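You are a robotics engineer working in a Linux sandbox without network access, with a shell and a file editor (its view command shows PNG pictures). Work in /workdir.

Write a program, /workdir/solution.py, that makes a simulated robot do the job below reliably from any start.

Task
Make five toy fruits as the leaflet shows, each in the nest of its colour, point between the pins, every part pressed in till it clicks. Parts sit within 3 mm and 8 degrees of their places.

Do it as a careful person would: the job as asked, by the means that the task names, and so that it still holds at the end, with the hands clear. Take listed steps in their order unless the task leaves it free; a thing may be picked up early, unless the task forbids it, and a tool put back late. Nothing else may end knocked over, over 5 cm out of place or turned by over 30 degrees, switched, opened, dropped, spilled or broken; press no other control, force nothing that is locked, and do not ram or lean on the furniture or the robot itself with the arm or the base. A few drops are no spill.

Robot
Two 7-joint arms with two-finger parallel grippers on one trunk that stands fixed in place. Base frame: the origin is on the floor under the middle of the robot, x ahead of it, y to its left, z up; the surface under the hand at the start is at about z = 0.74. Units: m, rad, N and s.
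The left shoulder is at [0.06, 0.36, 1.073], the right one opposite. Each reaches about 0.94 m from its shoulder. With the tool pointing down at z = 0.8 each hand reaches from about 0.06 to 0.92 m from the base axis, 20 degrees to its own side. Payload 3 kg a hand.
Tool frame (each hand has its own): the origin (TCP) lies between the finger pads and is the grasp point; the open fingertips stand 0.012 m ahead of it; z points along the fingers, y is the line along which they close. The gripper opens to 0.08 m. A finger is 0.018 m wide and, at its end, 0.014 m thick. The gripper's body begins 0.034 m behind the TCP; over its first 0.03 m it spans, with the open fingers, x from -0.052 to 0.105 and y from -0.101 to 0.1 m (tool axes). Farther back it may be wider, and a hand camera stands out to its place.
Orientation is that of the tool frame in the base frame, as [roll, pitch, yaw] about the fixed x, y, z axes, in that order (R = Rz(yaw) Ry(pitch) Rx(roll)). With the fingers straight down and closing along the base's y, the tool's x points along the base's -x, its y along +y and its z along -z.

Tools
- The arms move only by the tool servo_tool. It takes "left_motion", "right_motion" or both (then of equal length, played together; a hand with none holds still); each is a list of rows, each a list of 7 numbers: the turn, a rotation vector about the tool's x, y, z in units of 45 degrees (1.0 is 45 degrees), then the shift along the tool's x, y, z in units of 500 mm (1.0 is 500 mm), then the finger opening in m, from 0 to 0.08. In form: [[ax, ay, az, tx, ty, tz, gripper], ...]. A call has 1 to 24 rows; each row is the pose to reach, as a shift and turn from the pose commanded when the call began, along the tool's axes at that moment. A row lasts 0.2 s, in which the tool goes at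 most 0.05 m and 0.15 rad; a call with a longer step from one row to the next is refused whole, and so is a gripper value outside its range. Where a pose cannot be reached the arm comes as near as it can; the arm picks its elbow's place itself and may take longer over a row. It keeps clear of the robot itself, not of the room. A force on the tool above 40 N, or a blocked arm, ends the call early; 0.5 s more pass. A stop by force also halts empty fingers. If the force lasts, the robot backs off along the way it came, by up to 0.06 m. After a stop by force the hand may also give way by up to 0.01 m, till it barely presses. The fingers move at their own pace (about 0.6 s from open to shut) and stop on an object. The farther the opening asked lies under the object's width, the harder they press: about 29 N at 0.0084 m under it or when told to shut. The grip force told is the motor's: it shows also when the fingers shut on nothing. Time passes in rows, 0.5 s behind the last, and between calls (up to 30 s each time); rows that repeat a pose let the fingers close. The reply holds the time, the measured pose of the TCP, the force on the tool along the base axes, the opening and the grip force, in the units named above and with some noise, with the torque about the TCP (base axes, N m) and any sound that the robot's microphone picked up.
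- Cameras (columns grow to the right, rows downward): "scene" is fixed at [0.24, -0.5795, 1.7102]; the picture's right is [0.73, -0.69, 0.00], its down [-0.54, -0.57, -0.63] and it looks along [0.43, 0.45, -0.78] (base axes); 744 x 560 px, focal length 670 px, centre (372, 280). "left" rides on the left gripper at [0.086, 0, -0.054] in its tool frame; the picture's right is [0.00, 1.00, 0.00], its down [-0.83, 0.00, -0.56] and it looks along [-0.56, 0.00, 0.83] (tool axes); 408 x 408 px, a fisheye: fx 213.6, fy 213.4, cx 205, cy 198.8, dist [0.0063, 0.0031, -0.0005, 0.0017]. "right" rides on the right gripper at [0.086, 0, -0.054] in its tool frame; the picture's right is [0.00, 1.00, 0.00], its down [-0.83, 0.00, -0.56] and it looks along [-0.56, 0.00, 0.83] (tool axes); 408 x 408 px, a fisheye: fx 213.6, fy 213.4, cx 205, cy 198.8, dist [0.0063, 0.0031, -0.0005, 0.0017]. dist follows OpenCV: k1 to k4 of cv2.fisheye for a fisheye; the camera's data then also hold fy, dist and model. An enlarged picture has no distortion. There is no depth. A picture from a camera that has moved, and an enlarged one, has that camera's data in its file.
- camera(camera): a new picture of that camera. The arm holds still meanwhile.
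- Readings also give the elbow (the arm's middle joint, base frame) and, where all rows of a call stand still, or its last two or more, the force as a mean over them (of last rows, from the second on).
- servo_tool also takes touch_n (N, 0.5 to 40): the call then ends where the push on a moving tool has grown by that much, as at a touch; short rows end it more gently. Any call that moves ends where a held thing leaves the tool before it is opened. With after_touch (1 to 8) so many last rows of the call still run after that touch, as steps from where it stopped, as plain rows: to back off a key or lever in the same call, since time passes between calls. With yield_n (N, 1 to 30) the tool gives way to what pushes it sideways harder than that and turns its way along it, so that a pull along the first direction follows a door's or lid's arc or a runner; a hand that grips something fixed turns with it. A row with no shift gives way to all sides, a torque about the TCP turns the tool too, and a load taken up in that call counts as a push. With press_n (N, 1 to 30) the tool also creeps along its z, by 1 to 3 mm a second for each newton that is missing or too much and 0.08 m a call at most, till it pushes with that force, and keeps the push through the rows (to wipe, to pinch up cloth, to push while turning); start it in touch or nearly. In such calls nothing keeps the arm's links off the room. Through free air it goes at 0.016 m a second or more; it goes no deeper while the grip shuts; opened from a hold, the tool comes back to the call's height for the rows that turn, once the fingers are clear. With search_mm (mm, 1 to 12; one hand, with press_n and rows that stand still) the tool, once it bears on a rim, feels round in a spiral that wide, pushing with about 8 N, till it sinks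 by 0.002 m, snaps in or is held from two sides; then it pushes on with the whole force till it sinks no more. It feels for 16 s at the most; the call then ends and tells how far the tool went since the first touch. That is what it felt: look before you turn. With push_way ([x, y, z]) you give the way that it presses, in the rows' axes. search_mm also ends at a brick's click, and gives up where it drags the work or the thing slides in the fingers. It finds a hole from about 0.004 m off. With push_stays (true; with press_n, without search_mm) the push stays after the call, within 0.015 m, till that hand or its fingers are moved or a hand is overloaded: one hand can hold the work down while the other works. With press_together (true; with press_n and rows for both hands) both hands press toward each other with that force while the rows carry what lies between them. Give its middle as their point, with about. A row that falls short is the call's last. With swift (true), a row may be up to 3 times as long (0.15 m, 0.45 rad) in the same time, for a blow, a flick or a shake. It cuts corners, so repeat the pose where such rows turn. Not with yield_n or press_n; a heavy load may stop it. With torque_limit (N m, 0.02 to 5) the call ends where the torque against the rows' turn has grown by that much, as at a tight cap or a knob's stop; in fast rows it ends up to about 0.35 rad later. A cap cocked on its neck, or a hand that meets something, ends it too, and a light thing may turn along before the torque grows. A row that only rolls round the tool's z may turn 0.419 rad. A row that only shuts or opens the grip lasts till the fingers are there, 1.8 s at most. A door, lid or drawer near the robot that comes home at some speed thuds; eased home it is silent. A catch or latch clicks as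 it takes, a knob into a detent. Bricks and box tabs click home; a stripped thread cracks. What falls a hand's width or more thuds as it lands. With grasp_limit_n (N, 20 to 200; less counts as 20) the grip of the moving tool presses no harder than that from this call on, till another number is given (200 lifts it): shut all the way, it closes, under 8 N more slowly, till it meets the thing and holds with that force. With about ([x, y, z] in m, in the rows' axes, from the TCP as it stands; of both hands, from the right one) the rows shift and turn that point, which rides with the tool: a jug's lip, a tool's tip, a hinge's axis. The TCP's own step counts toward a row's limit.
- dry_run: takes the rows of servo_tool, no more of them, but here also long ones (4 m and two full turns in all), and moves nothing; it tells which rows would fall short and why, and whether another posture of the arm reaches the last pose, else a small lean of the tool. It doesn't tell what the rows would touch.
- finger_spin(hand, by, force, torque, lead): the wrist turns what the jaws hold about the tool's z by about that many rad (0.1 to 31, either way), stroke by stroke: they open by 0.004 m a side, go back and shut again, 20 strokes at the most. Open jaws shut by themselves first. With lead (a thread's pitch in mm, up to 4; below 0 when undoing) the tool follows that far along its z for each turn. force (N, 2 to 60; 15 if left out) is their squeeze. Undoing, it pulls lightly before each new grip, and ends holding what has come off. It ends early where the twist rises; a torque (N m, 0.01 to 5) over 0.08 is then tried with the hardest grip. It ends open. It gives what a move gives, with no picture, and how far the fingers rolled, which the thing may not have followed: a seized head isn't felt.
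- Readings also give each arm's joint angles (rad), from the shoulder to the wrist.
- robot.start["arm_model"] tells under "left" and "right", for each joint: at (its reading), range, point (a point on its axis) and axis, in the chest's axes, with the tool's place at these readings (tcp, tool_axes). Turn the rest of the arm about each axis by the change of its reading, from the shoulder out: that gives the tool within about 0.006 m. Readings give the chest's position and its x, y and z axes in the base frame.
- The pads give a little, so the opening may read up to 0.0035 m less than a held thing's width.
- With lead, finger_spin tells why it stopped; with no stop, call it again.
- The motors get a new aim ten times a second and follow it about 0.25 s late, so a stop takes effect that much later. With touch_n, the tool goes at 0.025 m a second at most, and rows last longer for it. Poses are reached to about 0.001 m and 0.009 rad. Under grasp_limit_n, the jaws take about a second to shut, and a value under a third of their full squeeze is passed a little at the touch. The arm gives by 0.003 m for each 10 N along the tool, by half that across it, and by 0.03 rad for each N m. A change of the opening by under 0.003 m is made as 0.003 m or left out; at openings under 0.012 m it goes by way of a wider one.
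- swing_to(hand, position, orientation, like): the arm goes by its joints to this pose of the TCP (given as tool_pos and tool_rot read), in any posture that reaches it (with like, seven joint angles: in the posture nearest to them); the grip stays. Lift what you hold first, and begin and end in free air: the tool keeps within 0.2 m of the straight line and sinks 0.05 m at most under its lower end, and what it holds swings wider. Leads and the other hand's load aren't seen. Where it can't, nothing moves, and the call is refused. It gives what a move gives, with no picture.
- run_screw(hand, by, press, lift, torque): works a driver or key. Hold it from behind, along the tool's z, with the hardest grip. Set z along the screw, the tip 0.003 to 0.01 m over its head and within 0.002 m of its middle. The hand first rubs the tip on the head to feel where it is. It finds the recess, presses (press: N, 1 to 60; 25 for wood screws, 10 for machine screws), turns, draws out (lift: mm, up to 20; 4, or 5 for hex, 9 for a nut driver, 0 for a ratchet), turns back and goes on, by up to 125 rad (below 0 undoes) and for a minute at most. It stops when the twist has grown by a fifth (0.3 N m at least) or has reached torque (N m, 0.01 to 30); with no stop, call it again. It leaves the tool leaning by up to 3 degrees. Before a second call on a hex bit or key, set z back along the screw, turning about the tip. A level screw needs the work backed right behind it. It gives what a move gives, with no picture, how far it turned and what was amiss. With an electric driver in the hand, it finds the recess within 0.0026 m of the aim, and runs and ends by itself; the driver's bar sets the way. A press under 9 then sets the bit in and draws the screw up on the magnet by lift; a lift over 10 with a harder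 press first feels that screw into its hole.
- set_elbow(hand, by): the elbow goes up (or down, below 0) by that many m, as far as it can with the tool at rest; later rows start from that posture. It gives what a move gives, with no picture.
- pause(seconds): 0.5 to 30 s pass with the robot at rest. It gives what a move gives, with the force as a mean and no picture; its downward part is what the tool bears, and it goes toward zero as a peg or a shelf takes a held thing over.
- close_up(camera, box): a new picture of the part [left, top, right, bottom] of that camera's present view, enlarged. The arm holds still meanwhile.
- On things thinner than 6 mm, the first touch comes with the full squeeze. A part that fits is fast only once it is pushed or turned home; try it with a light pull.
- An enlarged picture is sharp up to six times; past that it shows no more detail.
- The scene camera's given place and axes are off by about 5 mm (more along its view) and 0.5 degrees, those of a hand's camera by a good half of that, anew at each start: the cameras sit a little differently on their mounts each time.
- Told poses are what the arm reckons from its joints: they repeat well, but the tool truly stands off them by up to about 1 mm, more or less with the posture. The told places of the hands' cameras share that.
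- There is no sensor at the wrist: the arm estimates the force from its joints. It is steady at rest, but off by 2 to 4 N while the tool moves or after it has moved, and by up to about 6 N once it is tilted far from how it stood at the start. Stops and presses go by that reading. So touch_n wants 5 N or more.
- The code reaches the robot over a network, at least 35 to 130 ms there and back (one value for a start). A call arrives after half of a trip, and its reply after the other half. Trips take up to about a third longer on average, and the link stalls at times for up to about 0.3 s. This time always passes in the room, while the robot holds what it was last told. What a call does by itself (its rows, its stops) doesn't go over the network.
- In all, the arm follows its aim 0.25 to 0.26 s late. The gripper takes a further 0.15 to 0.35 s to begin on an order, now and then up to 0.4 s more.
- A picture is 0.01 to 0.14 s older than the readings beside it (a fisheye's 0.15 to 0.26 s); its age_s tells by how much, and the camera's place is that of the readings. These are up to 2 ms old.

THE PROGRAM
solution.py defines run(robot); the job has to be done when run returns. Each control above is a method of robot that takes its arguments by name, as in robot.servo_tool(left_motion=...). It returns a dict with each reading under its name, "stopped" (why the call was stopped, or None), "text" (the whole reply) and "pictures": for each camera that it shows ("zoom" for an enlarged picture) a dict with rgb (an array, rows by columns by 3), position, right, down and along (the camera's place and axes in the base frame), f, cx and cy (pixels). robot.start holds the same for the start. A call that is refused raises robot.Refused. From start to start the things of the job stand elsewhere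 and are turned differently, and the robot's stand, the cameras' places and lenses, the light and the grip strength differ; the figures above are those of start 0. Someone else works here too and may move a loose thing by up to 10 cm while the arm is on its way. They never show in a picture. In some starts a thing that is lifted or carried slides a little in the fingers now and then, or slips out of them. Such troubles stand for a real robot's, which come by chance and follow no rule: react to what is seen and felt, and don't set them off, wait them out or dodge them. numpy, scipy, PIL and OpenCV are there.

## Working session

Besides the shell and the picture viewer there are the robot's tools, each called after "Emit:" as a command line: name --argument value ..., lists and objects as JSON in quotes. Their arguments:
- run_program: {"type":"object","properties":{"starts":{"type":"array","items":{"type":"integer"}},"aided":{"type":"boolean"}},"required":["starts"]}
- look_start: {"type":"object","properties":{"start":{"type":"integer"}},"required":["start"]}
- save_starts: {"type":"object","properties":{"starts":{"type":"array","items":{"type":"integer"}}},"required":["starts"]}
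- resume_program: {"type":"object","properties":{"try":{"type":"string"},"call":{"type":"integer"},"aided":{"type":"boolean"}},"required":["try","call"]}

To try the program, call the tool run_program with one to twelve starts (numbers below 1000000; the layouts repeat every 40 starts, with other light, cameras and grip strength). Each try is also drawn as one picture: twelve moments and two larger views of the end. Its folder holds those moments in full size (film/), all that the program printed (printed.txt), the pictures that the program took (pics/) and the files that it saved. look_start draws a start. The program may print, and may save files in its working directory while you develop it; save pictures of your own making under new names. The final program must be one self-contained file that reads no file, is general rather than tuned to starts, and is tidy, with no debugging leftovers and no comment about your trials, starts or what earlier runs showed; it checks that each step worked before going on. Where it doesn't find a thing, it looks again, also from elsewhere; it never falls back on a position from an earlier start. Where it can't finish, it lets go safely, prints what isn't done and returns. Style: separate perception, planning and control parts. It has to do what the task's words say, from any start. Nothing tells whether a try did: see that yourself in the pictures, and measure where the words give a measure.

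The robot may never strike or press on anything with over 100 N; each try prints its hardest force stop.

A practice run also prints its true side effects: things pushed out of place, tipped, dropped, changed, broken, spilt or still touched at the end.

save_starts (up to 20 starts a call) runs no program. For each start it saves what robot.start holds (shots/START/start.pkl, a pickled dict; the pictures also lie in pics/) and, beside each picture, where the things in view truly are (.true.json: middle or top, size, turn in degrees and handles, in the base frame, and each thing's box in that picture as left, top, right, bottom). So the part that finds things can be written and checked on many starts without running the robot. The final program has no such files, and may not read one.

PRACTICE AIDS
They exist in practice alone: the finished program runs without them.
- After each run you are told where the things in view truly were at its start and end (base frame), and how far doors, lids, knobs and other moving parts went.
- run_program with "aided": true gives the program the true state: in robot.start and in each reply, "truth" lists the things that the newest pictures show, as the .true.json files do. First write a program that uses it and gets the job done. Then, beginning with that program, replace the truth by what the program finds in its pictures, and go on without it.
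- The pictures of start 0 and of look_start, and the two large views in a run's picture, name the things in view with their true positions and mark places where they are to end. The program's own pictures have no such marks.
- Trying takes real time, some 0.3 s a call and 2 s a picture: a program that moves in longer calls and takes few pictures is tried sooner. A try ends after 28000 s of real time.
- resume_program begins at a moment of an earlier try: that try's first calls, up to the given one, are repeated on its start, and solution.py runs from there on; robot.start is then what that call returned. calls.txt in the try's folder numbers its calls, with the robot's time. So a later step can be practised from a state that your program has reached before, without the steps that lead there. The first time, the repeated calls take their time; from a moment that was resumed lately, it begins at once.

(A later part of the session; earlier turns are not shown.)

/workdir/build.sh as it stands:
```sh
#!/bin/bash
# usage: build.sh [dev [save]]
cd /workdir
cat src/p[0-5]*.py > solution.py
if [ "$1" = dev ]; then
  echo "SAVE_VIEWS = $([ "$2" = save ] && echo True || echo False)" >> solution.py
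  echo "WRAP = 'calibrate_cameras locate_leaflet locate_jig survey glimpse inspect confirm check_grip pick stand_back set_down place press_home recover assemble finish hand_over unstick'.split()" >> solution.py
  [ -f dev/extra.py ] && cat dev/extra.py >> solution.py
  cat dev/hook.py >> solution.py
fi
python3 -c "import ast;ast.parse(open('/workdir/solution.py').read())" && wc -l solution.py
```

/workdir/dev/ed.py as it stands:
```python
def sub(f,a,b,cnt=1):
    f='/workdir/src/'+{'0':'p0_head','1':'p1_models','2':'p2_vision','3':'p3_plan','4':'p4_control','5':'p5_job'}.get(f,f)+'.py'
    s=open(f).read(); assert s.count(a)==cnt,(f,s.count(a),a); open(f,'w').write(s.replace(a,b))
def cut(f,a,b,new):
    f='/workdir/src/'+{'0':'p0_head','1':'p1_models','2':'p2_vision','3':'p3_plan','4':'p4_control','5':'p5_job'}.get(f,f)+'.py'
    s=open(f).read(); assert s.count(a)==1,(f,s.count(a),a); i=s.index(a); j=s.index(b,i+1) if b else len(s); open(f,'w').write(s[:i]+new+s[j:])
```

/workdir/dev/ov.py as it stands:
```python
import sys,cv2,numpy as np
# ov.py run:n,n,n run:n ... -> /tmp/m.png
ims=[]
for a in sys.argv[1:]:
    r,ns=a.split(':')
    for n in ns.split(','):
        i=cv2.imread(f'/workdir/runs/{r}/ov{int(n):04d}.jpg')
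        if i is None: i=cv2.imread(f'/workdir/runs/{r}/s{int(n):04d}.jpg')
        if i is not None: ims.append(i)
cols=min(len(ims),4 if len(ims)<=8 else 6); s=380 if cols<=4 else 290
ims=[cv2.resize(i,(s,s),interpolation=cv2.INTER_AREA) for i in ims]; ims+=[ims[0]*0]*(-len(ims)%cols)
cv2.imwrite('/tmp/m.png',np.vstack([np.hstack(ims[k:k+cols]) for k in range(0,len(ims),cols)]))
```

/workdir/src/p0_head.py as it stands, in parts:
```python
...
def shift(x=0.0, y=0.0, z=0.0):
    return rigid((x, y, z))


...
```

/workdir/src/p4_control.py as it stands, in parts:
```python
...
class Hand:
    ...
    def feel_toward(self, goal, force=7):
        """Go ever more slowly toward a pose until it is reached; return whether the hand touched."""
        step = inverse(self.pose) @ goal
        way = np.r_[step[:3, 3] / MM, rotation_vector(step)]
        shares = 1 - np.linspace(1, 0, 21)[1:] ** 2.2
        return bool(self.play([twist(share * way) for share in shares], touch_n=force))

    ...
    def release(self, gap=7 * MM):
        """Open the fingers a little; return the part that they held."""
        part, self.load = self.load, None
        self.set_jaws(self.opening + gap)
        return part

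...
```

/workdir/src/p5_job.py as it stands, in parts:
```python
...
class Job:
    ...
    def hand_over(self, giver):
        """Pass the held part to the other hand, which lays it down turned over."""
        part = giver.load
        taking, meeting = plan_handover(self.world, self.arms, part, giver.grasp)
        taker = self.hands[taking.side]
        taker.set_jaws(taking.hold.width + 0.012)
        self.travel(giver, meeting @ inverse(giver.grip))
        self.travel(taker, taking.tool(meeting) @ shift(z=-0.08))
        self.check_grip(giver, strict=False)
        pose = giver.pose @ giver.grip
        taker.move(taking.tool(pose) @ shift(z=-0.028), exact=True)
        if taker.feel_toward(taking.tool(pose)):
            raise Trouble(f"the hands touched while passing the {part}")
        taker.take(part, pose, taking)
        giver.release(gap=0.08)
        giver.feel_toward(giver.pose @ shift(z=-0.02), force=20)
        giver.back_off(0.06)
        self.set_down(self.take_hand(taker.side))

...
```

```bash
cd /workdir && grep -v '   v ' runs/039_start8/log.txt | grep -v 'q0.00' | cut -c1-220 | sed -n 1,140p; grep '   v ' runs/039_start8/log.txt | sed -n 10,22p | cut -c1-260
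```

```text
[   0    0.0] stand_back right sprig 
[   2  450.2] confirm right sprig
[   2  450.2]   joints right [0.724, 0.625, -0.162, 1.852, 0.175, 0.656, 0.316]
[   4  456.3] hand_over right
[  10  472.2] check_grip right
[  11  472.2]   find1 sprig leaf q0.30 (480.6,-1.8,886.4) h-0.1 l89.6 ERR [ 1.   1.2 -2.6] yaw 28.9 [dark leaf sprig] 0.0s
[  11  472.2]   find1 sprig leaf q0.72 (479.3,-3.2,888.3) h2.6 l74.1 ERR [-0.3 -0.2 -0.6] yaw 31.6 [dark leaf sprig] 0.3s
[  11  472.2]   slide d[-0.2 -1.6  2.9] r[-15.9   4.   -9.2] 0.0344
[  15  482.1]    call servo_tool {'touch_n': 7}  [] [-0.2, 1.3, -2.2] [0.4812, 0.0015, 0.8871] 0.034
[  18  494.6]    call servo_tool {'touch_n': 20}  [] [-3.9, -4.8, 0.5] [0.4697, -0.0248, 0.89] 0.0799
[  21  500.9] set_down left
[  25  512.7]    call servo_tool {'touch_n': 6} STOPPED stopped in row 12 (left hand): the force on the tool changed by as much as was asked; the commanded pose now lies on the row's line, as far along as the tool got []
[  26  514.2] stand_back left sprig 
[  28  517.2] confirm left sprig
[  28  517.2]   joints left [0.918, 0.532, -0.155, 2.112, 0.178, 0.504, 1.677]
[  30  523.3] hand_over left
[  35  536.8] check_grip left
[  36  536.8]   find1 sprig leaf q0.53 (479.0,-0.1,891.0) h-0.1 l90.3 ERR [0.4 0.9 0. ] yaw 89.9 [dark leaf sprig] 0.1s
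[  36  536.8]   find1 sprig leaf q0.71 (479.1,-0.6,890.4) h3.9 l88.8 ERR [ 0.5  0.3 -0.6] yaw 93.9 [dark leaf sprig] 0.1s
[  36  536.8]   slide d[-0.9  0.6  0.6] r[-1.5  4.  -1.1] 0.0167
[  40  545.3]    call servo_tool {'touch_n': 7}  [] [-2.2, -6.8, -0.2] [0.4694, -0.0057, 0.8907] 0.052
[  42  548.7]    call servo_tool {} STOPPED stopped in row 2 (right hand): the held thing left the tool; the commanded pose is now the measured one [] [-1.6, -0.1, -1.4] [0.4819, 0.0043, 0.8901] 0.0797
[  43  553.3]    call servo_tool {'touch_n': 20}  [] [-0.4, 1.4, -2.9] [0.4816, 0.0242, 0.8902] 0.0797
[  47  563.6] set_down right
[  48  567.4] PRINT the sprig slipped out of the fingers
[  48  567.4] recover
[  49  569.4]    call pause {'seconds': 1.5}  [] [-0.6, -1.5, 0.8] [0.4697, -0.0336, 0.8302] 0.0
[  49  569.4] assemble sprig orange
[  49  569.4] survey 
[  49  569.4] glimpse   
[  58  574.8]   find1 face red q0.95 (589.3,-418.7,758.9) h-3.1 l1.7 ERR [-0.1  0.1 -9.2] yaw -1.1 [red face shell] 0.2s
[  59  574.8]   find1 back red q0.74 (625.2,-132.7,768.2) h-1.0 l3.1 ERR [0.8 1.3 6.1] yaw -1.0 [red back shell] 0.4s
[  61  574.8]   find1 face orange q0.95 (650.7,-434.1,760.1) h-32.4 l1.1 ERR [-1.2 -0.1 -7.9] yaw -0.4 [orange face shell] 0.2s
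[  63  574.8]   find1 face yellow q0.98 (707.0,-477.3,759.6) h22.3 l0.9 ERR [-0.7  0.  -8.5] yaw -0.7 [yellow face shell] 0.2s
[  65  574.8]   find1 back yellow q0.76 (707.4,147.0,757.2) h-2.0 l3.6 ERR [1.  2.9 5.1] yaw -0.0 [yellow back shell] 0.4s
[  66  574.8]   find1 face green q0.87 (648.7,-498.9,760.2) h1.9 l1.3 ERR [-0.7  0.2 -7.9] yaw -1.1 [green face shell] 0.2s
[  67  574.8]   find1 back green q0.51 (640.4,157.1,762.8) h-89.3 l9.1 ERR [-2.6 -5.5 10.9] yaw -42.3 [green back shell] 0.4s
[  69  574.8]   find1 sprig leaf q0.82 (604.1,-136.1,771.1) h1.7 l37.7 ERR [-2.4 -2.1  3.7] yaw 1.7 [dark leaf sprig] 0.3s
[  70  574.8]   find1 sprig leaf q0.94 (748.5,-302.9,758.5) h-2.7 l5.6 ERR [-1.1  0.1  0.4] yaw 0.3 [dark leaf sprig] 0.2s
[  71  574.8]   find1 sprig leaf q0.96 (748.5,-242.4,757.6) h8.4 l5.8 ERR [-1.1  0.5 -0.4] yaw 0.4 [dark leaf sprig] 0.2s
[  72  574.8]   find1 sprig leaf q0.85 (701.6,-71.3,744.7) h56.1 l4.1 ERR [-2.7 -1.8  2.6] yaw 0.1 [dark leaf sprig] 0.2s
[  73  574.8]   find1 face purple q0.92 (587.9,-485.4,756.6) h-62.6 l1.0 ERR [  0.5  -1.6 -11.4] yaw -0.6 [purple face shell] 0.2s
[  74  574.8]   find1 face purple q0.43 (679.2,190.3,747.8) h-118.8 l25.5 ERR [ -6.5 -15.8  -3.6] yaw 68.2 [purple back shell] 0.4s
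[  74  574.8] glimpse   
[  83  586.4]   find1 back red q0.85 (626.8,-139.1,765.2) h0.4 l2.1 ERR [ 2.4 -5.1  3.1] yaw 0.4 [red back shell] 0.2s
[  86  586.4]   find1 back yellow q0.89 (705.9,144.3,760.1) h-2.0 l0.4 ERR [-0.5  0.2  8.1] yaw 0.0 [yellow back shell] 0.2s
[  88  586.4]   find1 back green q0.88 (640.3,161.8,760.2) h-46.8 l0.5 ERR [-0.2  0.2  8.2] yaw 0.2 [green back shell] 0.2s
[  90  586.4]   find1 sprig leaf q0.88 (701.9,-66.5,744.9) h55.5 l5.5 ERR [-2.5  3.   2.9] yaw -0.5 [dark leaf sprig] 0.2s
[  91  586.4]   find1 sprig leaf q0.22 (918.0,289.2,779.6) h147.2 l14.5 ERR [ 338.4  104.9 -213.2] yaw 58.2 [dark leaf sprig] 0.2s
[  92  586.4]   find1 back purple q0.82 (686.7,203.3,758.7) h172.8 l0.4 ERR [-0.8  0.7  6.7] yaw -0.2 [purple back shell] 0.4s
[  92  586.4] inspect sprig 
[  99  603.1]   find3 sprig leaf q0.81 (606.3,-133.6,766.6) h0.6 l39.4 ERR [-0.1  0.4 -0.7] yaw 0.6 [dark leaf sprig] 2.6s
[  99  603.1] PLAN sprig at (606.3,-133.6,766.6) h0.6 l39.4: left ROOT_HOLD az0 p20  -> seat cost 35 0.1s
[  99  603.1] pick left sprig left
[ 101  612.0] confirm left sprig
[ 101  612.0]   joints left [0.831, 0.768, -0.072, 1.672, -0.389, 0.483, 1.112]
[ 102  612.0]   find1 sprig leaf q0.86 (605.6,-133.4,767.1) h1.0 l40.9 ERR [-0.8  0.6 -0.3] yaw 1.0 [dark leaf sprig] 0.1s
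[ 102  612.0] confirm left red back shell
[ 102  612.0]   joints left [0.831, 0.768, -0.072, 1.672, -0.389, 0.483, 1.112]
[ 103  612.0]   find1 back red q0.67 (624.8,-133.9,769.3) h0.2 l0.7 ERR [0.4 0.1 7.4] yaw 0.2 [red back shell] 0.4s
[ 108  622.3]    call servo_tool {'touch_n': 7}  [] [-1.1, 0.1, -0.6] [0.6042, -0.1323, 0.7723] 0.0477
[ 110  625.3]   grip d[ 0.5 -1.1  5.3] r[  0.2 160.1  -0.2] 0.0367
[ 110  625.3] place left orange
[ 112  628.2]   seat orange q0.92 (624.1,-9.8,769.7) h0.0 l0.0 -> (624.5,-10.3,769.4) h0.1 l0.1 ERR [ 0.1 -0.3  7.4] yaw 0.1 [orange back shell]
[ 112  628.2] check_grip left
[ 113  628.2]   find1 sprig leaf q0.19 (641.7,-10.4,819.0) h-0.1 l0.3 ERR [-1.9 -0.4 -1. ] yaw -0.1 [dark leaf sprig] 0.0s
[ 113  628.2]   find1 sprig leaf q0.67 (642.3,-10.0,820.1) h-1.9 l18.1 ERR [-1.3  0.1  0.2] yaw -1.9 [dark leaf sprig] 0.2s
[ 113  628.2] PRINT orange fruit: the sprig has shifted in the fingers
[ 113  628.2] recover
[ 114  630.7]    call pause {'seconds': 1.5}  [] [-1.3, -1.0, -0.7] [0.4191, -0.4494, 0.9997] 0.0799
[ 114  630.7] set_down left
[ 116  636.5]    call servo_tool {'touch_n': 6} STOPPED stopped in row 12 (left hand): the force on the tool changed by as much as was asked; the commanded pose now lies on the row's line, as far along as the tool got []
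[ 117  637.8] stand_back left sprig 
[ 119  640.8] confirm left sprig
[ 119  640.8]   joints left [0.44, 0.682, 0.26, 1.822, 0.063, 0.932, 0.618]
[ 120  640.8]   find1 sprig leaf q0.96 (477.7,-34.2,742.6) h2.9 l4.8 ERR [-0.9 -0.2  0.5] yaw -0.1 [dark leaf sprig] 0.1s
[ 120  640.8] PLAN sprig at (477.7,-34.2,742.6) h2.9 l4.8: left ROOT_HOLD az0 p-10  -> seat cost 25 0.1s
[ 120  640.8] pick left sprig left
[ 121  644.3] confirm left sprig
[ 121  644.3]   joints left [0.887, 0.499, -0.12, 2.231, -0.508, 0.283, 1.312]
[ 122  644.3]   find1 sprig leaf q0.98 (478.1,-34.1,742.0) h2.9 l5.2 ERR [-0.5 -0.1 -0.1] yaw -0.1 [dark leaf sprig] 0.1s
[ 127  654.6]    call servo_tool {'touch_n': 7}  [] [-0.5, -0.9, 1.7] [0.4756, -0.0342, 0.7537] 0.0428
[ 129  657.5]   grip d[ 0.7 -0.  11.9] r[   0.1 -170.     0. ] 0.0362
[ 129  657.5] place left orange
[ 131  660.1]   seat orange q0.92 (624.5,-10.3,769.4) h0.1 l0.1 -> (624.5,-10.2,769.4) h0.2 l0.0 ERR [ 0.1 -0.2  7.4] yaw 0.2 [orange back shell]
[ 131  660.1] check_grip left
[ 132  660.1]   find1 sprig leaf q0.50 (615.8,-10.6,814.5) h0.0 l0.3 ERR [-0.8  0.4 -0.5] yaw -1.0 [dark leaf sprig] 0.1s
[ 132  660.1]   find1 sprig leaf q0.59 (615.0,-10.5,814.8) h0.6 l0.8 ERR [-1.6  0.5 -0.1] yaw -0.4 [dark leaf sprig] 0.1s
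[ 132  660.1] PRINT orange fruit: the sprig has shifted in the fingers
[ 132  660.1] recover
[ 133  662.6]    call pause {'seconds': 1.5}  [] [-1.0, -1.2, -0.5] [0.4192, -0.4494, 0.9997] 0.0799
[ 133  662.6] set_down left
[ 135  669.7]    call servo_tool {'touch_n': 6}  [] [-1.4, 0.0, 1.4] [0.4781, -0.0341, 0.7534] 0.0362
[ 136  671.3] stand_back left sprig 
[ 138  674.1] confirm left sprig
[ 138  674.1]   joints left [0.766, 0.501, -0.01, 2.21, -0.363, 0.323, 1.098]
[ 139  674.1]   find1 sprig leaf q0.99 (479.3,-34.1,742.2) h0.6 l5.1 ERR [-0.3 -0.1  0.1] yaw -0.4 [dark leaf sprig] 0.1s
[ 139  674.1] PLAN sprig at (479.3,-34.1,742.2) h0.6 l5.1: left ROOT_HOLD az0 p-10  -> seat cost 24 0.1s
[ 139  674.1] pick left sprig left
[ 140  675.7] confirm left sprig
[ 140  675.7]   joints left [0.913, 0.503, -0.152, 2.241, -0.487, 0.246, 1.262]
[ 141  675.7]   find1 sprig leaf q0.99 (479.5,-33.9,741.9) h0.5 l5.2 ERR [-0.1  0.1 -0.2] yaw -0.5 [dark leaf sprig] 0.1s
[ 146  685.8]    call servo_tool {'touch_n': 7}  [] [-1.3, 0.9, 4.2] [0.4765, -0.034, 0.7537] 0.0423
[ 148  689.1]   grip d[ 0.2  0.1 12.2] r[   0.3 -169.7    0. ] 0.0365
[ 148  689.1] place left orange
[ 150  691.6]   seat orange q0.94 (624.5,-10.2,769.4) h0.2 l0.0 -> (624.7,-10.0,769.5) h0.3 l0.0 ERR [0.3 0.  7.5] yaw 0.3 [orange back shell]
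[ 150  691.6] check_grip left
[ 151  691.6]   find1 sprig leaf q0.59 (616.2,-10.5,815.0) h0.1 l0.4 ERR [-0.4  0.5 -1. ] yaw -0.9 [dark leaf sprig] 0.1s
[ 151  691.6]   find1 sprig leaf q0.55 (615.8,-10.5,815.1) h1.0 l0.5 ERR [-0.8  0.5 -1. ] yaw 0.0 [dark leaf sprig] 0.1s
[ 151  691.6] PRINT orange fruit: the sprig has shifted in the fingers
[ 151  691.6] recover
[ 152  694.1]    call pause {'seconds': 1.5}  [] [-0.9, -1.2, -0.1] [0.4191, -0.4494, 0.9997] 0.0799
[ 152  694.1] set_down left
[ 154  701.3]    call servo_tool {'touch_n': 6}  [] [-0.9, 0.6, 2.2] [0.4777, -0.0343, 0.7535] 0.0364
[ 155  702.6] stand_back left sprig 
[ 157  705.6] confirm left sprig
[ 157  705.6]   joints left [0.78, 0.501, -0.026, 2.217, -0.377, 0.311, 1.117]
[ 158  705.6]   find1 sprig leaf q0.99 (479.6,-34.3,741.9) h0.4 l5.0 ERR [ 0.   0.7 -0.2] yaw -0.6 [dark leaf sprig] 0.1s
[ 158  705.6] PLAN sprig at (479.6,-34.3,741.9) h0.4 l5.0: left ROOT_HOLD az0 p-10  -> seat cost 24 0.1s
[ 158  705.6] pick left sprig left
[ 159  707.1] confirm left sprig
[ 159  707.1]   joints left [0.915, 0.499, -0.152, 2.246, -0.49, 0.241, 1.26]
[ 160  707.1]   find1 sprig leaf q0.99 (478.3,-35.0,741.9) h0.4 l5.3 ERR [-1.3 -0.  -0.2] yaw -0.6 [dark leaf sprig] 0.1s
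[ 165  717.0]    call servo_tool {'touch_n': 7}  [] [-1.9, 1.7, 3.1] [0.4754, -0.0348, 0.7539] 0.0423
[ 167  719.9]   grip d[ 0.4 -0.2 12.4] r[  -0.1 -170.     0.2] 0.0369
[ 167  719.9] place left orange
[ 169  722.5]   seat orange q0.96 (624.7,-10.0,769.5) h0.3 l0.0 -> (624.8,-9.7,769.6) h0.3 l0.1 ERR [0.4 0.3 7.6] yaw 0.3 [orange back shell]
[ 169  722.5] check_grip left
[ 170  722.5]   find1 sprig leaf q0.60 (617.2,-9.3,815.1) h0.5 l0.2 ERR [-1.4  0.7  0.1] yaw -0.5 [dark leaf sprig] 0.1s
[ 170  722.5]   find1 sprig leaf q0.58 (616.5,-9.5,815.0) h5.1 l2.0 ERR [-2.1  0.5 -0. ] yaw 4.1 [dark leaf sprig] 0.1s
[ 170  722.5] PRINT orange fruit: the sprig has shifted in the fingers
[ 170  722.5] recover
[ 171  725.0]    call pause {'seconds': 1.5}  [] [-0.9, -1.1, -0.5] [0.4191, -0.4494, 0.9997] 0.0799
[ 171  725.0] set_down left
[ 173  732.1]    call servo_tool {'touch_n': 6}  [] [-0.9, -0.3, 1.2] [0.4781, -0.0338, 0.7536] 0.0369
[ 174  733.7] stand_back left sprig 
[ 176  736.8] confirm left sprig
[ 176  736.8]   joints left [0.757, 0.501, -0.003, 2.211, -0.37, 0.321, 1.098]
[ 177  736.8]   find1 sprig leaf q0.99 (481.3,-33.4,741.9) h0.8 l5.1 ERR [-0.3  0.6 -0.2] yaw -0.2 [dark leaf sprig] 0.1s
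[ 177  736.8] PLAN sprig at (481.3,-33.4,741.9) h0.8 l5.1: left ROOT_HOLD az0 p-10  -> seat cost 24 0.1s
[  12  475.2]    v left 10 [ 0.09  0.36 -0.21 -0.02  0.01  0.11  0.03] [0.4778, 0.0281, 0.8794] [0.565, -1.239, 1.075] [-0.016, 0.686, 0.281, 2.318, 1.874, 1.634, 0.281] 
[  13  476.4]    v left 3 [ 0.   -0.    0.   -0.   -0.    0.    0.03] [0.479, 0.0274, 0.8794] [0.565, -1.239, 1.075] [-0.014, 0.688, 0.281, 2.313, 1.874, 1.634, 0.284] 
[  14  477.5]    v left 3 [ 0.   -0.    0.   -0.    0.   -0.    0.03] [0.4778, 0.0281, 0.8793] [0.545, -1.245, 1.094] [-0.014, 0.686, 0.279, 2.316, 1.873, 1.634, 0.274] 
[  15  482.1]    v left 20 [ 0.    0.   -0.01 -0.   -0.    0.06  0.03] [0.4812, 0.0015, 0.8871] [0.565, -1.239, 1.075] [0.012, 0.684, 0.318, 2.292, 1.925, 1.597, 0.293] 
[  16  488.1]    v left 3 [0. 0. 0. 0. 0. 0. 0.] [0.4817, 0.002, 0.8865] [0.557, -1.237, 1.082] [0.01, 0.688, 0.316, 2.288, 1.922, 1.6, 0.291] 
[  17  490.0]    v right 3 [0.   0.   0.   0.   0.   0.   0.08] [0.4691, -0.009, 0.8805] [1.59, -0.013, 3.135] [-0.225, 0.586, 0.586, 2.346, 1.768, 1.18, -1.349] 
[  18  494.6]    v right 20 [ 0.    0.    0.    0.    0.   -0.04  0.08] [0.4697, -0.0248, 0.89] [1.576, 0.0, 3.14] [-0.257, 0.553, 0.578, 2.368, 1.737, 1.222, -1.34] 
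[  19  496.0]    v right 4 [ 0.    0.   -0.    0.    0.   -0.12  0.08] [0.4691, -0.085, 0.8904] [1.576, 0.0, 3.14] [-0.344, 0.504, 0.513, 2.426, 1.621, 1.306, -1.323] 
[  20  499.8]    v right 16 [ 1.97  0.   -0.    0.1   0.21 -0.72  0.08] [0.4201, -0.4465, 0.9972] [3.123, 0.002, -3.138] [-0.698, -0.49, 0.469, 2.719, 0.302, 0.894, -0.475] 
[  21  500.9]    v right 3 [ 0.02  0.    0.    0.   -0.01 -0.01  0.08] [0.4205, -0.4496, 1.0007] [-3.141, -0.004, 3.136] [-0.709, -0.496, 0.476, 2.714, 0.281, 0.899, -0.456] 
[  22  505.2]    v left 16 [-0.34 -1.42  0.16 -0.07 -0.01  0.02  0.  ] [0.4812, -0.0201, 0.8541] [2.971, -0.761, -1.682] [0.405, 0.428, 0.19, 2.171, 1.164, 0.749, 0.993] 
[  23  508.9]    v left 16 [ 0.01 -0.99  0.41 -0.08 -0.03  0.13  0.  ] [0.4808, -0.0357, 0.7778] [3.14, -0.001, -2.093] [0.913, 0.593, -0.147, 2.084, 0.185, 0.478, 1.676] 
[  24  509.7]    v left 1 [ 0.  0. -0. -0. -0. -0.  0.] [0.4819, -0.0355, 0.7776] [3.138, -0.001, -2.093] [0.911, 0.595, -0.147, 2.082, 0.185, 0.48, 1.674] 
```

```bash
cd /workdir && python3 dev/ov.py 039_start8:29,36,113,132,151,170
```

```text
(no output)
```

View /tmp/m.png

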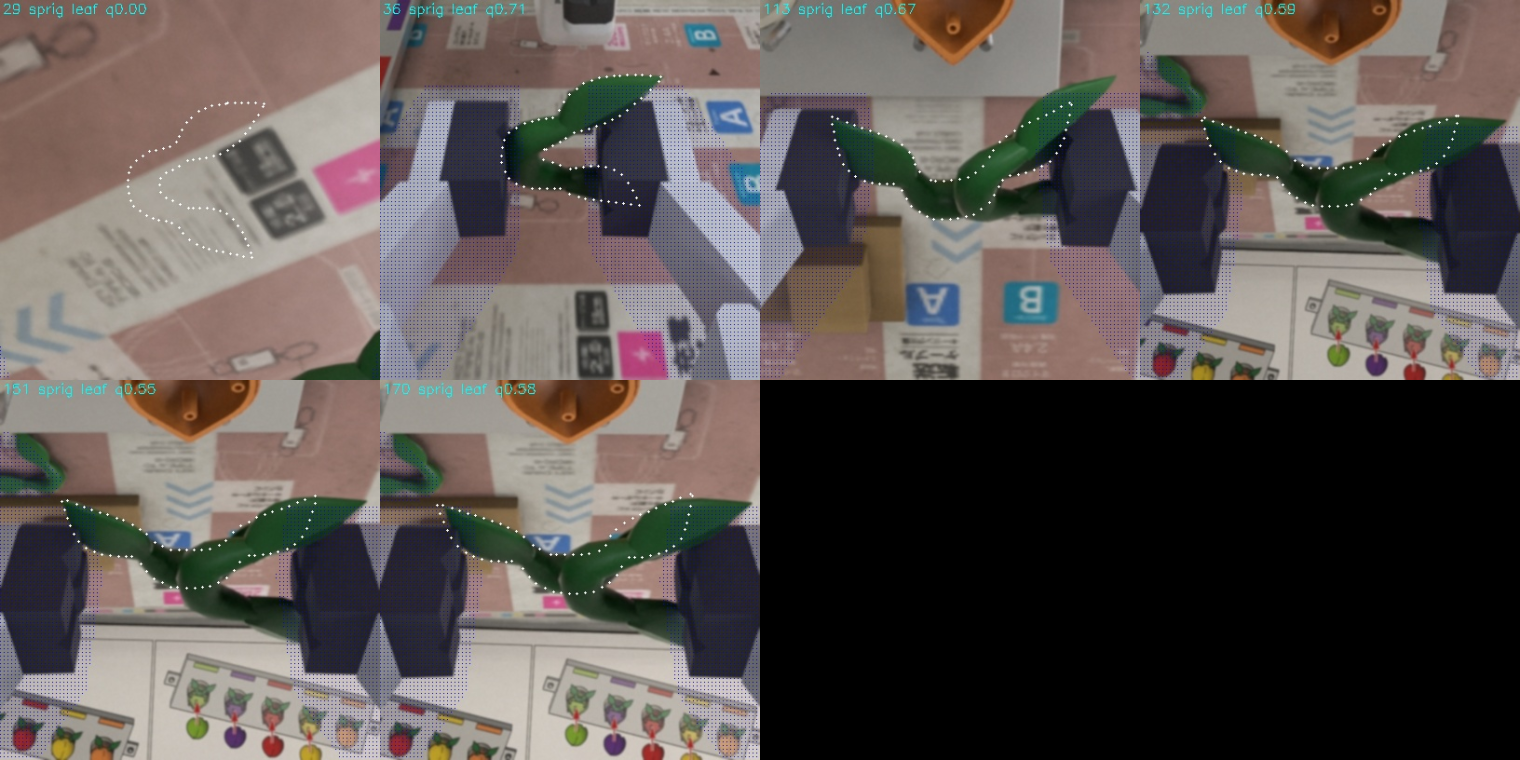

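```bash
cd /workdir && for r in runs/0*; do n=$(grep -c 'pick .* sprig' $r/log.txt 2>/dev/null); [ -n "$n" ] && [ "$n" != 0 ] && echo -n "$(basename $r):$n "; done; echo; grep -v 'q0.00' runs/031_start8/log.txt | cut -c1-200 | tail -60
```

```text
013_start7:10 014_start0:28 014_start1:5 014_start2:3 014_start3:5 014_start4:5 014_start5:5 019_start7:1 020_start2:9 020_start3:5 021_start1:14 022_start3:10 023_start3:1 024_start3:5 028_start0:5 028_start4:5 028_start5:5 028_start6:5 028_start8:22 028_start9:5 029_start8:5 030_start4:1 030_start8:1 031_start4:12 031_start8:12 035_start8:1 036_start8:1 038_start8:1 039_start8:13 
[ 331  405.2]   slide d[-0.4  0.7  0.4] r[-1.  -0.5  2.7] 0.0382
[ 339  414.1] let_go right 
[ 339  414.1]   joints right [0.742, 0.726, -0.168, 1.834, 0.22, 0.599, 0.476]
[ 342  418.7] confirm right sprig
[ 342  418.7]   joints right [0.744, 0.634, -0.188, 1.831, 0.192, 0.689, 0.483]
[ 343  418.7]   find1 sprig leaf q0.93 (604.8,-9.9,771.9) h-4.2 l0.5 ERR [-0.8  0.2 -0.1] yaw -0.2 [dark leaf sprig] 0.2s
[ 344  418.7] PRINT (0, 1.8, 1.5) held [-0.  0.  1.] 0.0 1 -> lies [-0.  0.  1.] -4.0 0  [-0.4  0.2  0.7]
[ 344  418.7] PLAN sprig at (604.8,-9.9,771.9) h-4.2 l0.5: right LEAF_HOLD az0 p0  -> seat cost 1 0.1s
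[ 344  418.7] pick right sprig right
[ 345  420.2] confirm right sprig
[ 345  420.2]   joints right [0.754, 0.639, -0.197, 1.819, 0.19, 0.707, 0.52]
[ 346  420.2]   find1 sprig leaf q0.92 (604.7,-9.5,772.3) h-4.0 l0.6 ERR [-0.9  0.5  0.4] yaw -0.0 [dark leaf sprig] 0.1s
[ 351  430.1]    call servo_tool {'touch_n': 7}  [] [0.0, -1.3, 1.3] [0.5948, -0.0088, 0.7768] 0.049
[ 353  433.6]   grip d[-9.9 -0.   4.4] r[  -0.  -179.9    0.4] 0.0382
[ 355  435.2]   seat orange q0.97 (624.6,-10.0,770.2) h0.3 l0.1 -> (624.6,-9.9,770.2) h0.2 l0.2 ERR [0.2 0.2 8.2] yaw 0.2 [orange back shell]
[ 355  435.2] check_grip right
[ 356  435.2]   find1 sprig leaf q0.38 (633.0,-10.0,823.6) h0.4 l0.2 ERR [-1.6  1.   0.6] yaw 7.4 [dark leaf sprig] 0.1s
[ 356  435.2]   find1 sprig leaf q0.94 (633.5,-11.0,823.4) h-7.6 l1.3 ERR [-1.1  0.1  0.5] yaw -0.6 [dark leaf sprig] 0.1s
[ 356  435.2]   slide d[-0.7 -1.8 -0.1] r[-1.4  0.6 -7.9] 0.038
[ 363  443.4] let_go right 
[ 363  443.4]   joints right [0.719, 0.724, -0.145, 1.838, 0.199, 0.571, 0.304]
[ 366  447.8] confirm right sprig
[ 366  447.8]   joints right [0.721, 0.627, -0.162, 1.847, 0.175, 0.658, 0.314]
[ 368  447.8] PRINT (3.2, 0, 1.5) held [4. 0. 4.] -1.0 18 -> lies [ 9. 10. 56.] -2.0 15 stray [0. 0. 0.]
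[ 368  447.8] assemble back yellow
[ 368  447.8] PLAN yellow back shell at (708.2,148.6,756.7) h-2.3 l2.8: left DEEP_HOLD az0 p0  -> seat cost 8 0.4s
[ 370  453.5] pick left yellow back shell left
[ 373  460.0] confirm left yellow back shell
[ 373  460.0]   joints left [0.248, 0.74, 0.063, 1.669, 0.016, 0.73, 0.239]
[ 374  460.0]   find1 back yellow q0.94 (706.4,144.2,759.7) h-2.2 l0.4 ERR [-0.   0.   7.7] yaw -0.2 [yellow back shell] 0.2s
[ 374  460.0] confirm left green back shell
[ 374  460.0]   joints left [0.248, 0.74, 0.063, 1.669, 0.016, 0.73, 0.239]
[ 375  460.0]   find1 back green q0.88 (640.9,161.8,760.2) h-47.5 l1.8 ERR [0.3 0.1 8.3] yaw -0.5 [green back shell] 0.2s
[ 375  460.0] confirm left purple back shell
[ 375  460.0]   joints left [0.248, 0.74, 0.063, 1.669, 0.016, 0.73, 0.239]
[ 376  460.0]   find1 back purple q0.80 (686.8,203.1,759.4) h172.6 l0.7 ERR [-0.7  0.5  7.4] yaw -0.4 [purple back shell] 0.4s
[ 379  468.1]    call servo_tool {'touch_n': 7}  [] [-0.8, -1.8, -0.6] [0.706, 0.1444, 0.766] 0.043
[ 381  471.1]   grip d[-0.4 -0.2  6.3] r[ -0.4 180.   -0.2] 0.0328
[ 381  471.1] place left yellow
[ 383  474.3]   jig q1.00 (579.5,-133.7,751.6) h-0.0 l0.0
[ 383  474.3] check_grip left
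[ 384  474.3]   find1 back yellow q0.95 (579.3,-71.0,813.5) h-0.1 l0.2 ERR [-0.1  0.   7.5] yaw -0.1 [yellow back shell] 0.1s
[ 384  474.3]   find1 back yellow q0.98 (579.8,-70.9,812.9) h0.1 l1.1 ERR [0.4 0.1 6.9] yaw 0.1 [yellow back shell] 0.1s
[ 384  474.3]   slide d[0.2 0.2 0.2] r[ 0. -0.  0.] 0.0326
[ 387  479.8]    call servo_tool {'press_n': 14}  ['heard: snap'] [-4.8, 4.4, 13.7] [0.6238, -0.0719, 0.7762] 0.0326
[ 387  479.8] let_go left 
[ 387  479.8]   joints left [0.613, 0.901, 0.051, 1.482, -0.054, 0.763, 0.693]
[ 390  484.3] PLAN sprig at (749.8,-242.6,757.4) h8.6 l6.1: right LEAF_HOLD az0 p0  -> seat cost 18 0.1s
[ 392  490.2] pick right sprig right
[ 394  494.8] confirm right sprig
[ 394  494.8]   joints right [0.428, 0.761, -0.284, 1.702, 0.333, 0.613, -0.19]
[ 395  494.8]   find1 sprig leaf q0.99 (749.5,-242.5,758.1) h8.4 l5.9 ERR [-0.1  0.4 -0. ] yaw 0.4 [dark leaf sprig] 0.2s
[ 395  494.8] confirm right sprig
[ 395  494.8]   joints right [0.428, 0.761, -0.284, 1.702, 0.333, 0.613, -0.19]
[ 396  494.8]   find1 sprig leaf q0.98 (749.9,-302.9,757.8) h-2.5 l5.4 ERR [ 0.3  0.1 -0.2] yaw 0.5 [dark leaf sprig] 0.2s
[ 401  504.9]    call servo_tool {'touch_n': 7}  [] [-0.8, -0.6, 4.3] [0.7399, -0.2431, 0.7638] 0.0432
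[ 403  508.0] PRINT trouble the fingers missed the sprig
[ 403  508.0] recover
[ 404  510.1]    call pause {'seconds': 1.5}  [] [0.5, -1.6, 0.4] [0.7397, -0.2439, 0.7621] 0.0472
[ 405  511.5] END cpu 24.687553746
```

```bash
cd /workdir && for r in runs/02[0-9]* runs/03[01]*; do [ -f $r/log.txt ] && awk -v r=$(basename $r) '/pick .* sprig/{p=1} /pick .* shell/{p=0} p&&/  grip d/{printf "%s ", $NF} p&&/  slide d/{printf "(%s) ", $NF} END{print " <- " r}' $r/log.txt; done
```

```text
0.0386 (0.0386) 0.0386 (0.0386) 0.0386 (0.0386) 0.0386 0.009 0.0386 (0.0386) 0.0386 (0.0386)  <- 020_start2
0.0386 (0.0386) 0.0386 (0.0386) 0.0386 (0.0386) 0.0386 (0.0386) 0.0386 (0.0386)  <- 020_start3
0.0385 0.0385 (0.0385) 0.0367 (0.0367) 0.0364 (0.0364) 0.0374 (0.0374) 0.0378 (0.0378) 0.0378 (0.0378)  <- 021_start1
0.0383 (0.0383)  <- 022_start3
0.0379 (0.0379) (0.0365) (0.0364) (0.0364) (0.0362) (0.0374) (0.0374) (0.0376)  <- 023_start3
0.0386 (0.0386) 0.0367 (0.0367) 0.0368 (0.0368)  <- 024_start3
 <- 025_start3
 <- 026_start3
 <- 027_start3
0.0386 (0.0386) 0.0386 (0.0386) 0.0386 (0.0386) 0.0386 (0.0386) 0.0386 (0.0386)  <- 028_start0
0.0382 (0.0382) 0.0384 (0.0384) 0.0384 (0.0384) 0.0382 (0.0382) 0.0384 (0.0384)  <- 028_start4
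0.0377 (0.0377) 0.0377 (0.0377) 0.0377 (0.0377) 0.0377 (0.0381) 0.0377 (0.0377)  <- 028_start5
0.0388 (0.0388) 0.0388 (0.0388) 0.0388 (0.0388) 0.0388 (0.0388) 0.0388 (0.0388)  <- 028_start6
0.0382 (0.0382) 0.0382 (0.0382) 0.0382 (0.0382) 0.0382 (0.0382) 0.0382 (0.0382) 0.036 (0.036) 0.0364 (0.0364)  <- 028_start8
0.0389 (0.0389) 0.0389 (0.0389) 0.0389 (0.0389) 0.0389 (0.0389) 0.0389 (0.0389)  <- 028_start9
0.0382 (0.0382) 0.0382 (0.0382) 0.0382 (0.0382) 0.0382 (0.0382) 0.0382 (0.0382)  <- 029_start8
0.0384 (0.0384)  <- 030_start4
0.0382 (0.0382)  <- 030_start8
0.0382 (0.0382) 0.0382 (0.0382) 0.0384 (0.0384) 0.0384 (0.0384) 0.0384 (0.0384) 0.0384 (0.0384) 0.0384 (0.0384) 0.0384 (0.0384) 0.0384 (0.0384) 0.0384 (0.0384) 0.0384 (0.0384) 0.0384 (0.0384)  <- 031_start4
0.0382 (0.0382) 0.0382 (0.0382) 0.0382 (0.0382) 0.0382 0.0382 (0.0382) 0.0382 (0.0382) 0.0382 (0.0382) 0.0382 (0.0382) 0.0382 (0.0382) 0.0382 (0.0382) 0.0382 (0.038)  <- 031_start8
```

```bash
cd /workdir/dev && python3 - <<'E'
from ed import *
sub('5','''        giver.release(gap=0.08)
        giver.feel_toward(giver.pose @ shift(z=-0.02), force=20)
''','''        giver.release(gap=0.016)
        giver.feel_toward(giver.pose @ shift(z=-0.025), force=30)
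''')
E
cd .. && ./build.sh dev
```

```text
1733 solution.py
```

Emit:
resume_program --try "031_start8" --call 368 --aided true

```text
start 8: the program ran to its end; ended at 652 s after 173 calls; force stops 6, the hardest at 55 N; side effects: none; picture: runs/040_start8/film.png
truly, at the start (base frame, m): orange back shell middle [0.578, 0.181, 0.752], turned -52.0 degrees; dark leaf sprig middle [0.747, -0.056, 0.758], turned -86.0 degrees; orange face shell middle [0.655, -0.436, 0.768], turned -122.0 degrees; yellow back shell middle [0.71, 0.144, 0.752], turned -92.0 degrees; dark leaf sprig middle [0.748, -0.116, 0.758], turned -97.0 degrees; yellow face shell middle [0.711, -0.476, 0.768], turned -67.0 degrees; red back shell middle [0.596, 0.123, 0.752], turned -7.0 degrees; dark leaf sprig middle [0.748, -0.18, 0.758], turned -88.0 degrees; red face shell middle [0.593, -0.419, 0.768], turned -92.0 degrees; purple back shell middle [0.684, 0.203, 0.752], turned 83.0 degrees; dark leaf sprig middle [0.749, -0.243, 0.758], turned -82.0 degrees; purple face shell middle [0.589, -0.487, 0.768], turned -152.0 degrees; green back shell middle [0.643, 0.159, 0.752], turned -137.0 degrees; dark leaf sprig middle [0.749, -0.303, 0.758], turned -93.0 degrees; green face shell middle [0.653, -0.499, 0.768], turned -87.0 degrees; small steel tray middle [0.639, 0.161, 0.747], turned 13.0 degrees
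truly, at the end (base frame, m): orange back shell middle [0.628, -0.01, 0.762], turned -90.0 degrees; dark leaf sprig middle [0.704, -0.07, 0.742], turned -34.0 degrees; yellow back shell middle [0.71, 0.144, 0.752], turned -92.0 degrees; dark leaf sprig middle [0.606, -0.134, 0.767], turned -90.0 degrees; yellow face shell middle [0.711, -0.476, 0.768], turned -67.0 degrees; red back shell middle [0.628, -0.134, 0.762], turned -90.0 degrees; dark leaf sprig middle [0.412, 0.012, 0.742], turned -79.0 degrees; purple back shell middle [0.684, 0.203, 0.752], turned 83.0 degrees; dark leaf sprig middle [0.749, -0.243, 0.758], turned -82.0 degrees; green back shell middle [0.643, 0.159, 0.752], turned -137.0 degrees; dark leaf sprig middle [0.605, -0.01, 0.771], turned -89.0 degrees; small steel tray middle [0.639, 0.161, 0.747], turned 13.0 degrees; sprig rest middle [0.748, -0.179, 0.748], turned -90.0 degrees; leaflet middle [0.948, -0.102, 0.873], turned -94.0 degrees; blender jug middle [0.565, 0.75, 0.776], turned -90.0 degrees
the right arm stopped in row 3 (left hand): the force on the tool passed its limit at 55 N (the readings are from after the stop); the commanded pose is now the measured one
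While recovering: the right arm stopped in row 4 (left hand): the force on the tool passed its limit at 44 N (the readings are from after the stop); the commanded pose is now the measured one
While recovering: the right arm stopped in row 4 (right hand): the force on the tool passed its limit at 44 N (the readings are from after the stop); the commanded pose is now the measured one
While recovering: the right arm stopped in row 4 (left hand): the force on the tool passed its limit at 45 N (the readings are from after the stop); the commanded pose is now the measured one
orange fruit: the left arm stopped in row 8 (left hand): the force on the tool passed its limit at 48 N (the readings are from after the stop); the commanded pose is now the measured one
While recovering: the left arm stopped in row 4 (left hand): the force on the tool passed its limit at 42 N (the readings are from after the stop); the commanded pose is now the measured one
calls 173 time 651.6
```

```bash
cd /workdir/dev && python3 - <<'E'
from ed import *
sub('5','''        giver.release(gap=0.016)
        giver.feel_toward(giver.pose @ shift(z=-0.025), force=30)
''','''        giver.release(gap=0.08)
        giver.feel_toward(giver.pose @ shift(z=-0.025), force=20)
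''')
E
cd .. && rm -f dev/extra.py && ./build.sh dev && cat dev/sm.py
```

```text
1698 solution.py
"""summary of runs: python3 dev/sm.py 028"""
import sys,re,glob,ast
import numpy as np
for d in sorted(sum((glob.glob(f'/workdir/runs/{p}*') for p in sys.argv[1:]),[])):
    try: L=open(d+'/log.txt').read().splitlines()
    except Exception: continue
    j3=[abs(ast.literal_eval(l[l.rindex('['):])[2]) for l in L if '  joints' in l]
    snaps=sum(l.count('heard: snap') for l in L)
    print(d.split('/')[-1], 'snaps',snaps,'plans',sum('PLAN' in l for l in L),'inspect',sum('] inspect' in l for l in L),'glimpse',sum('] glimpse' in l for l in L),'swing',sum('swing_to' in l for l in L),'j3max',max(j3,default=0), L[-1][:60])
    for l in L:
        if ('PRINT' in l and 'All five' not in l) or 'Traceback' in l or 'Error' in l or ('heard' in l and 'snap' not in l) or ('STOPPED' in l and 'as much as was asked' not in l):
            print('    ',re.sub(r'\s+',' ',l)[:190])
```

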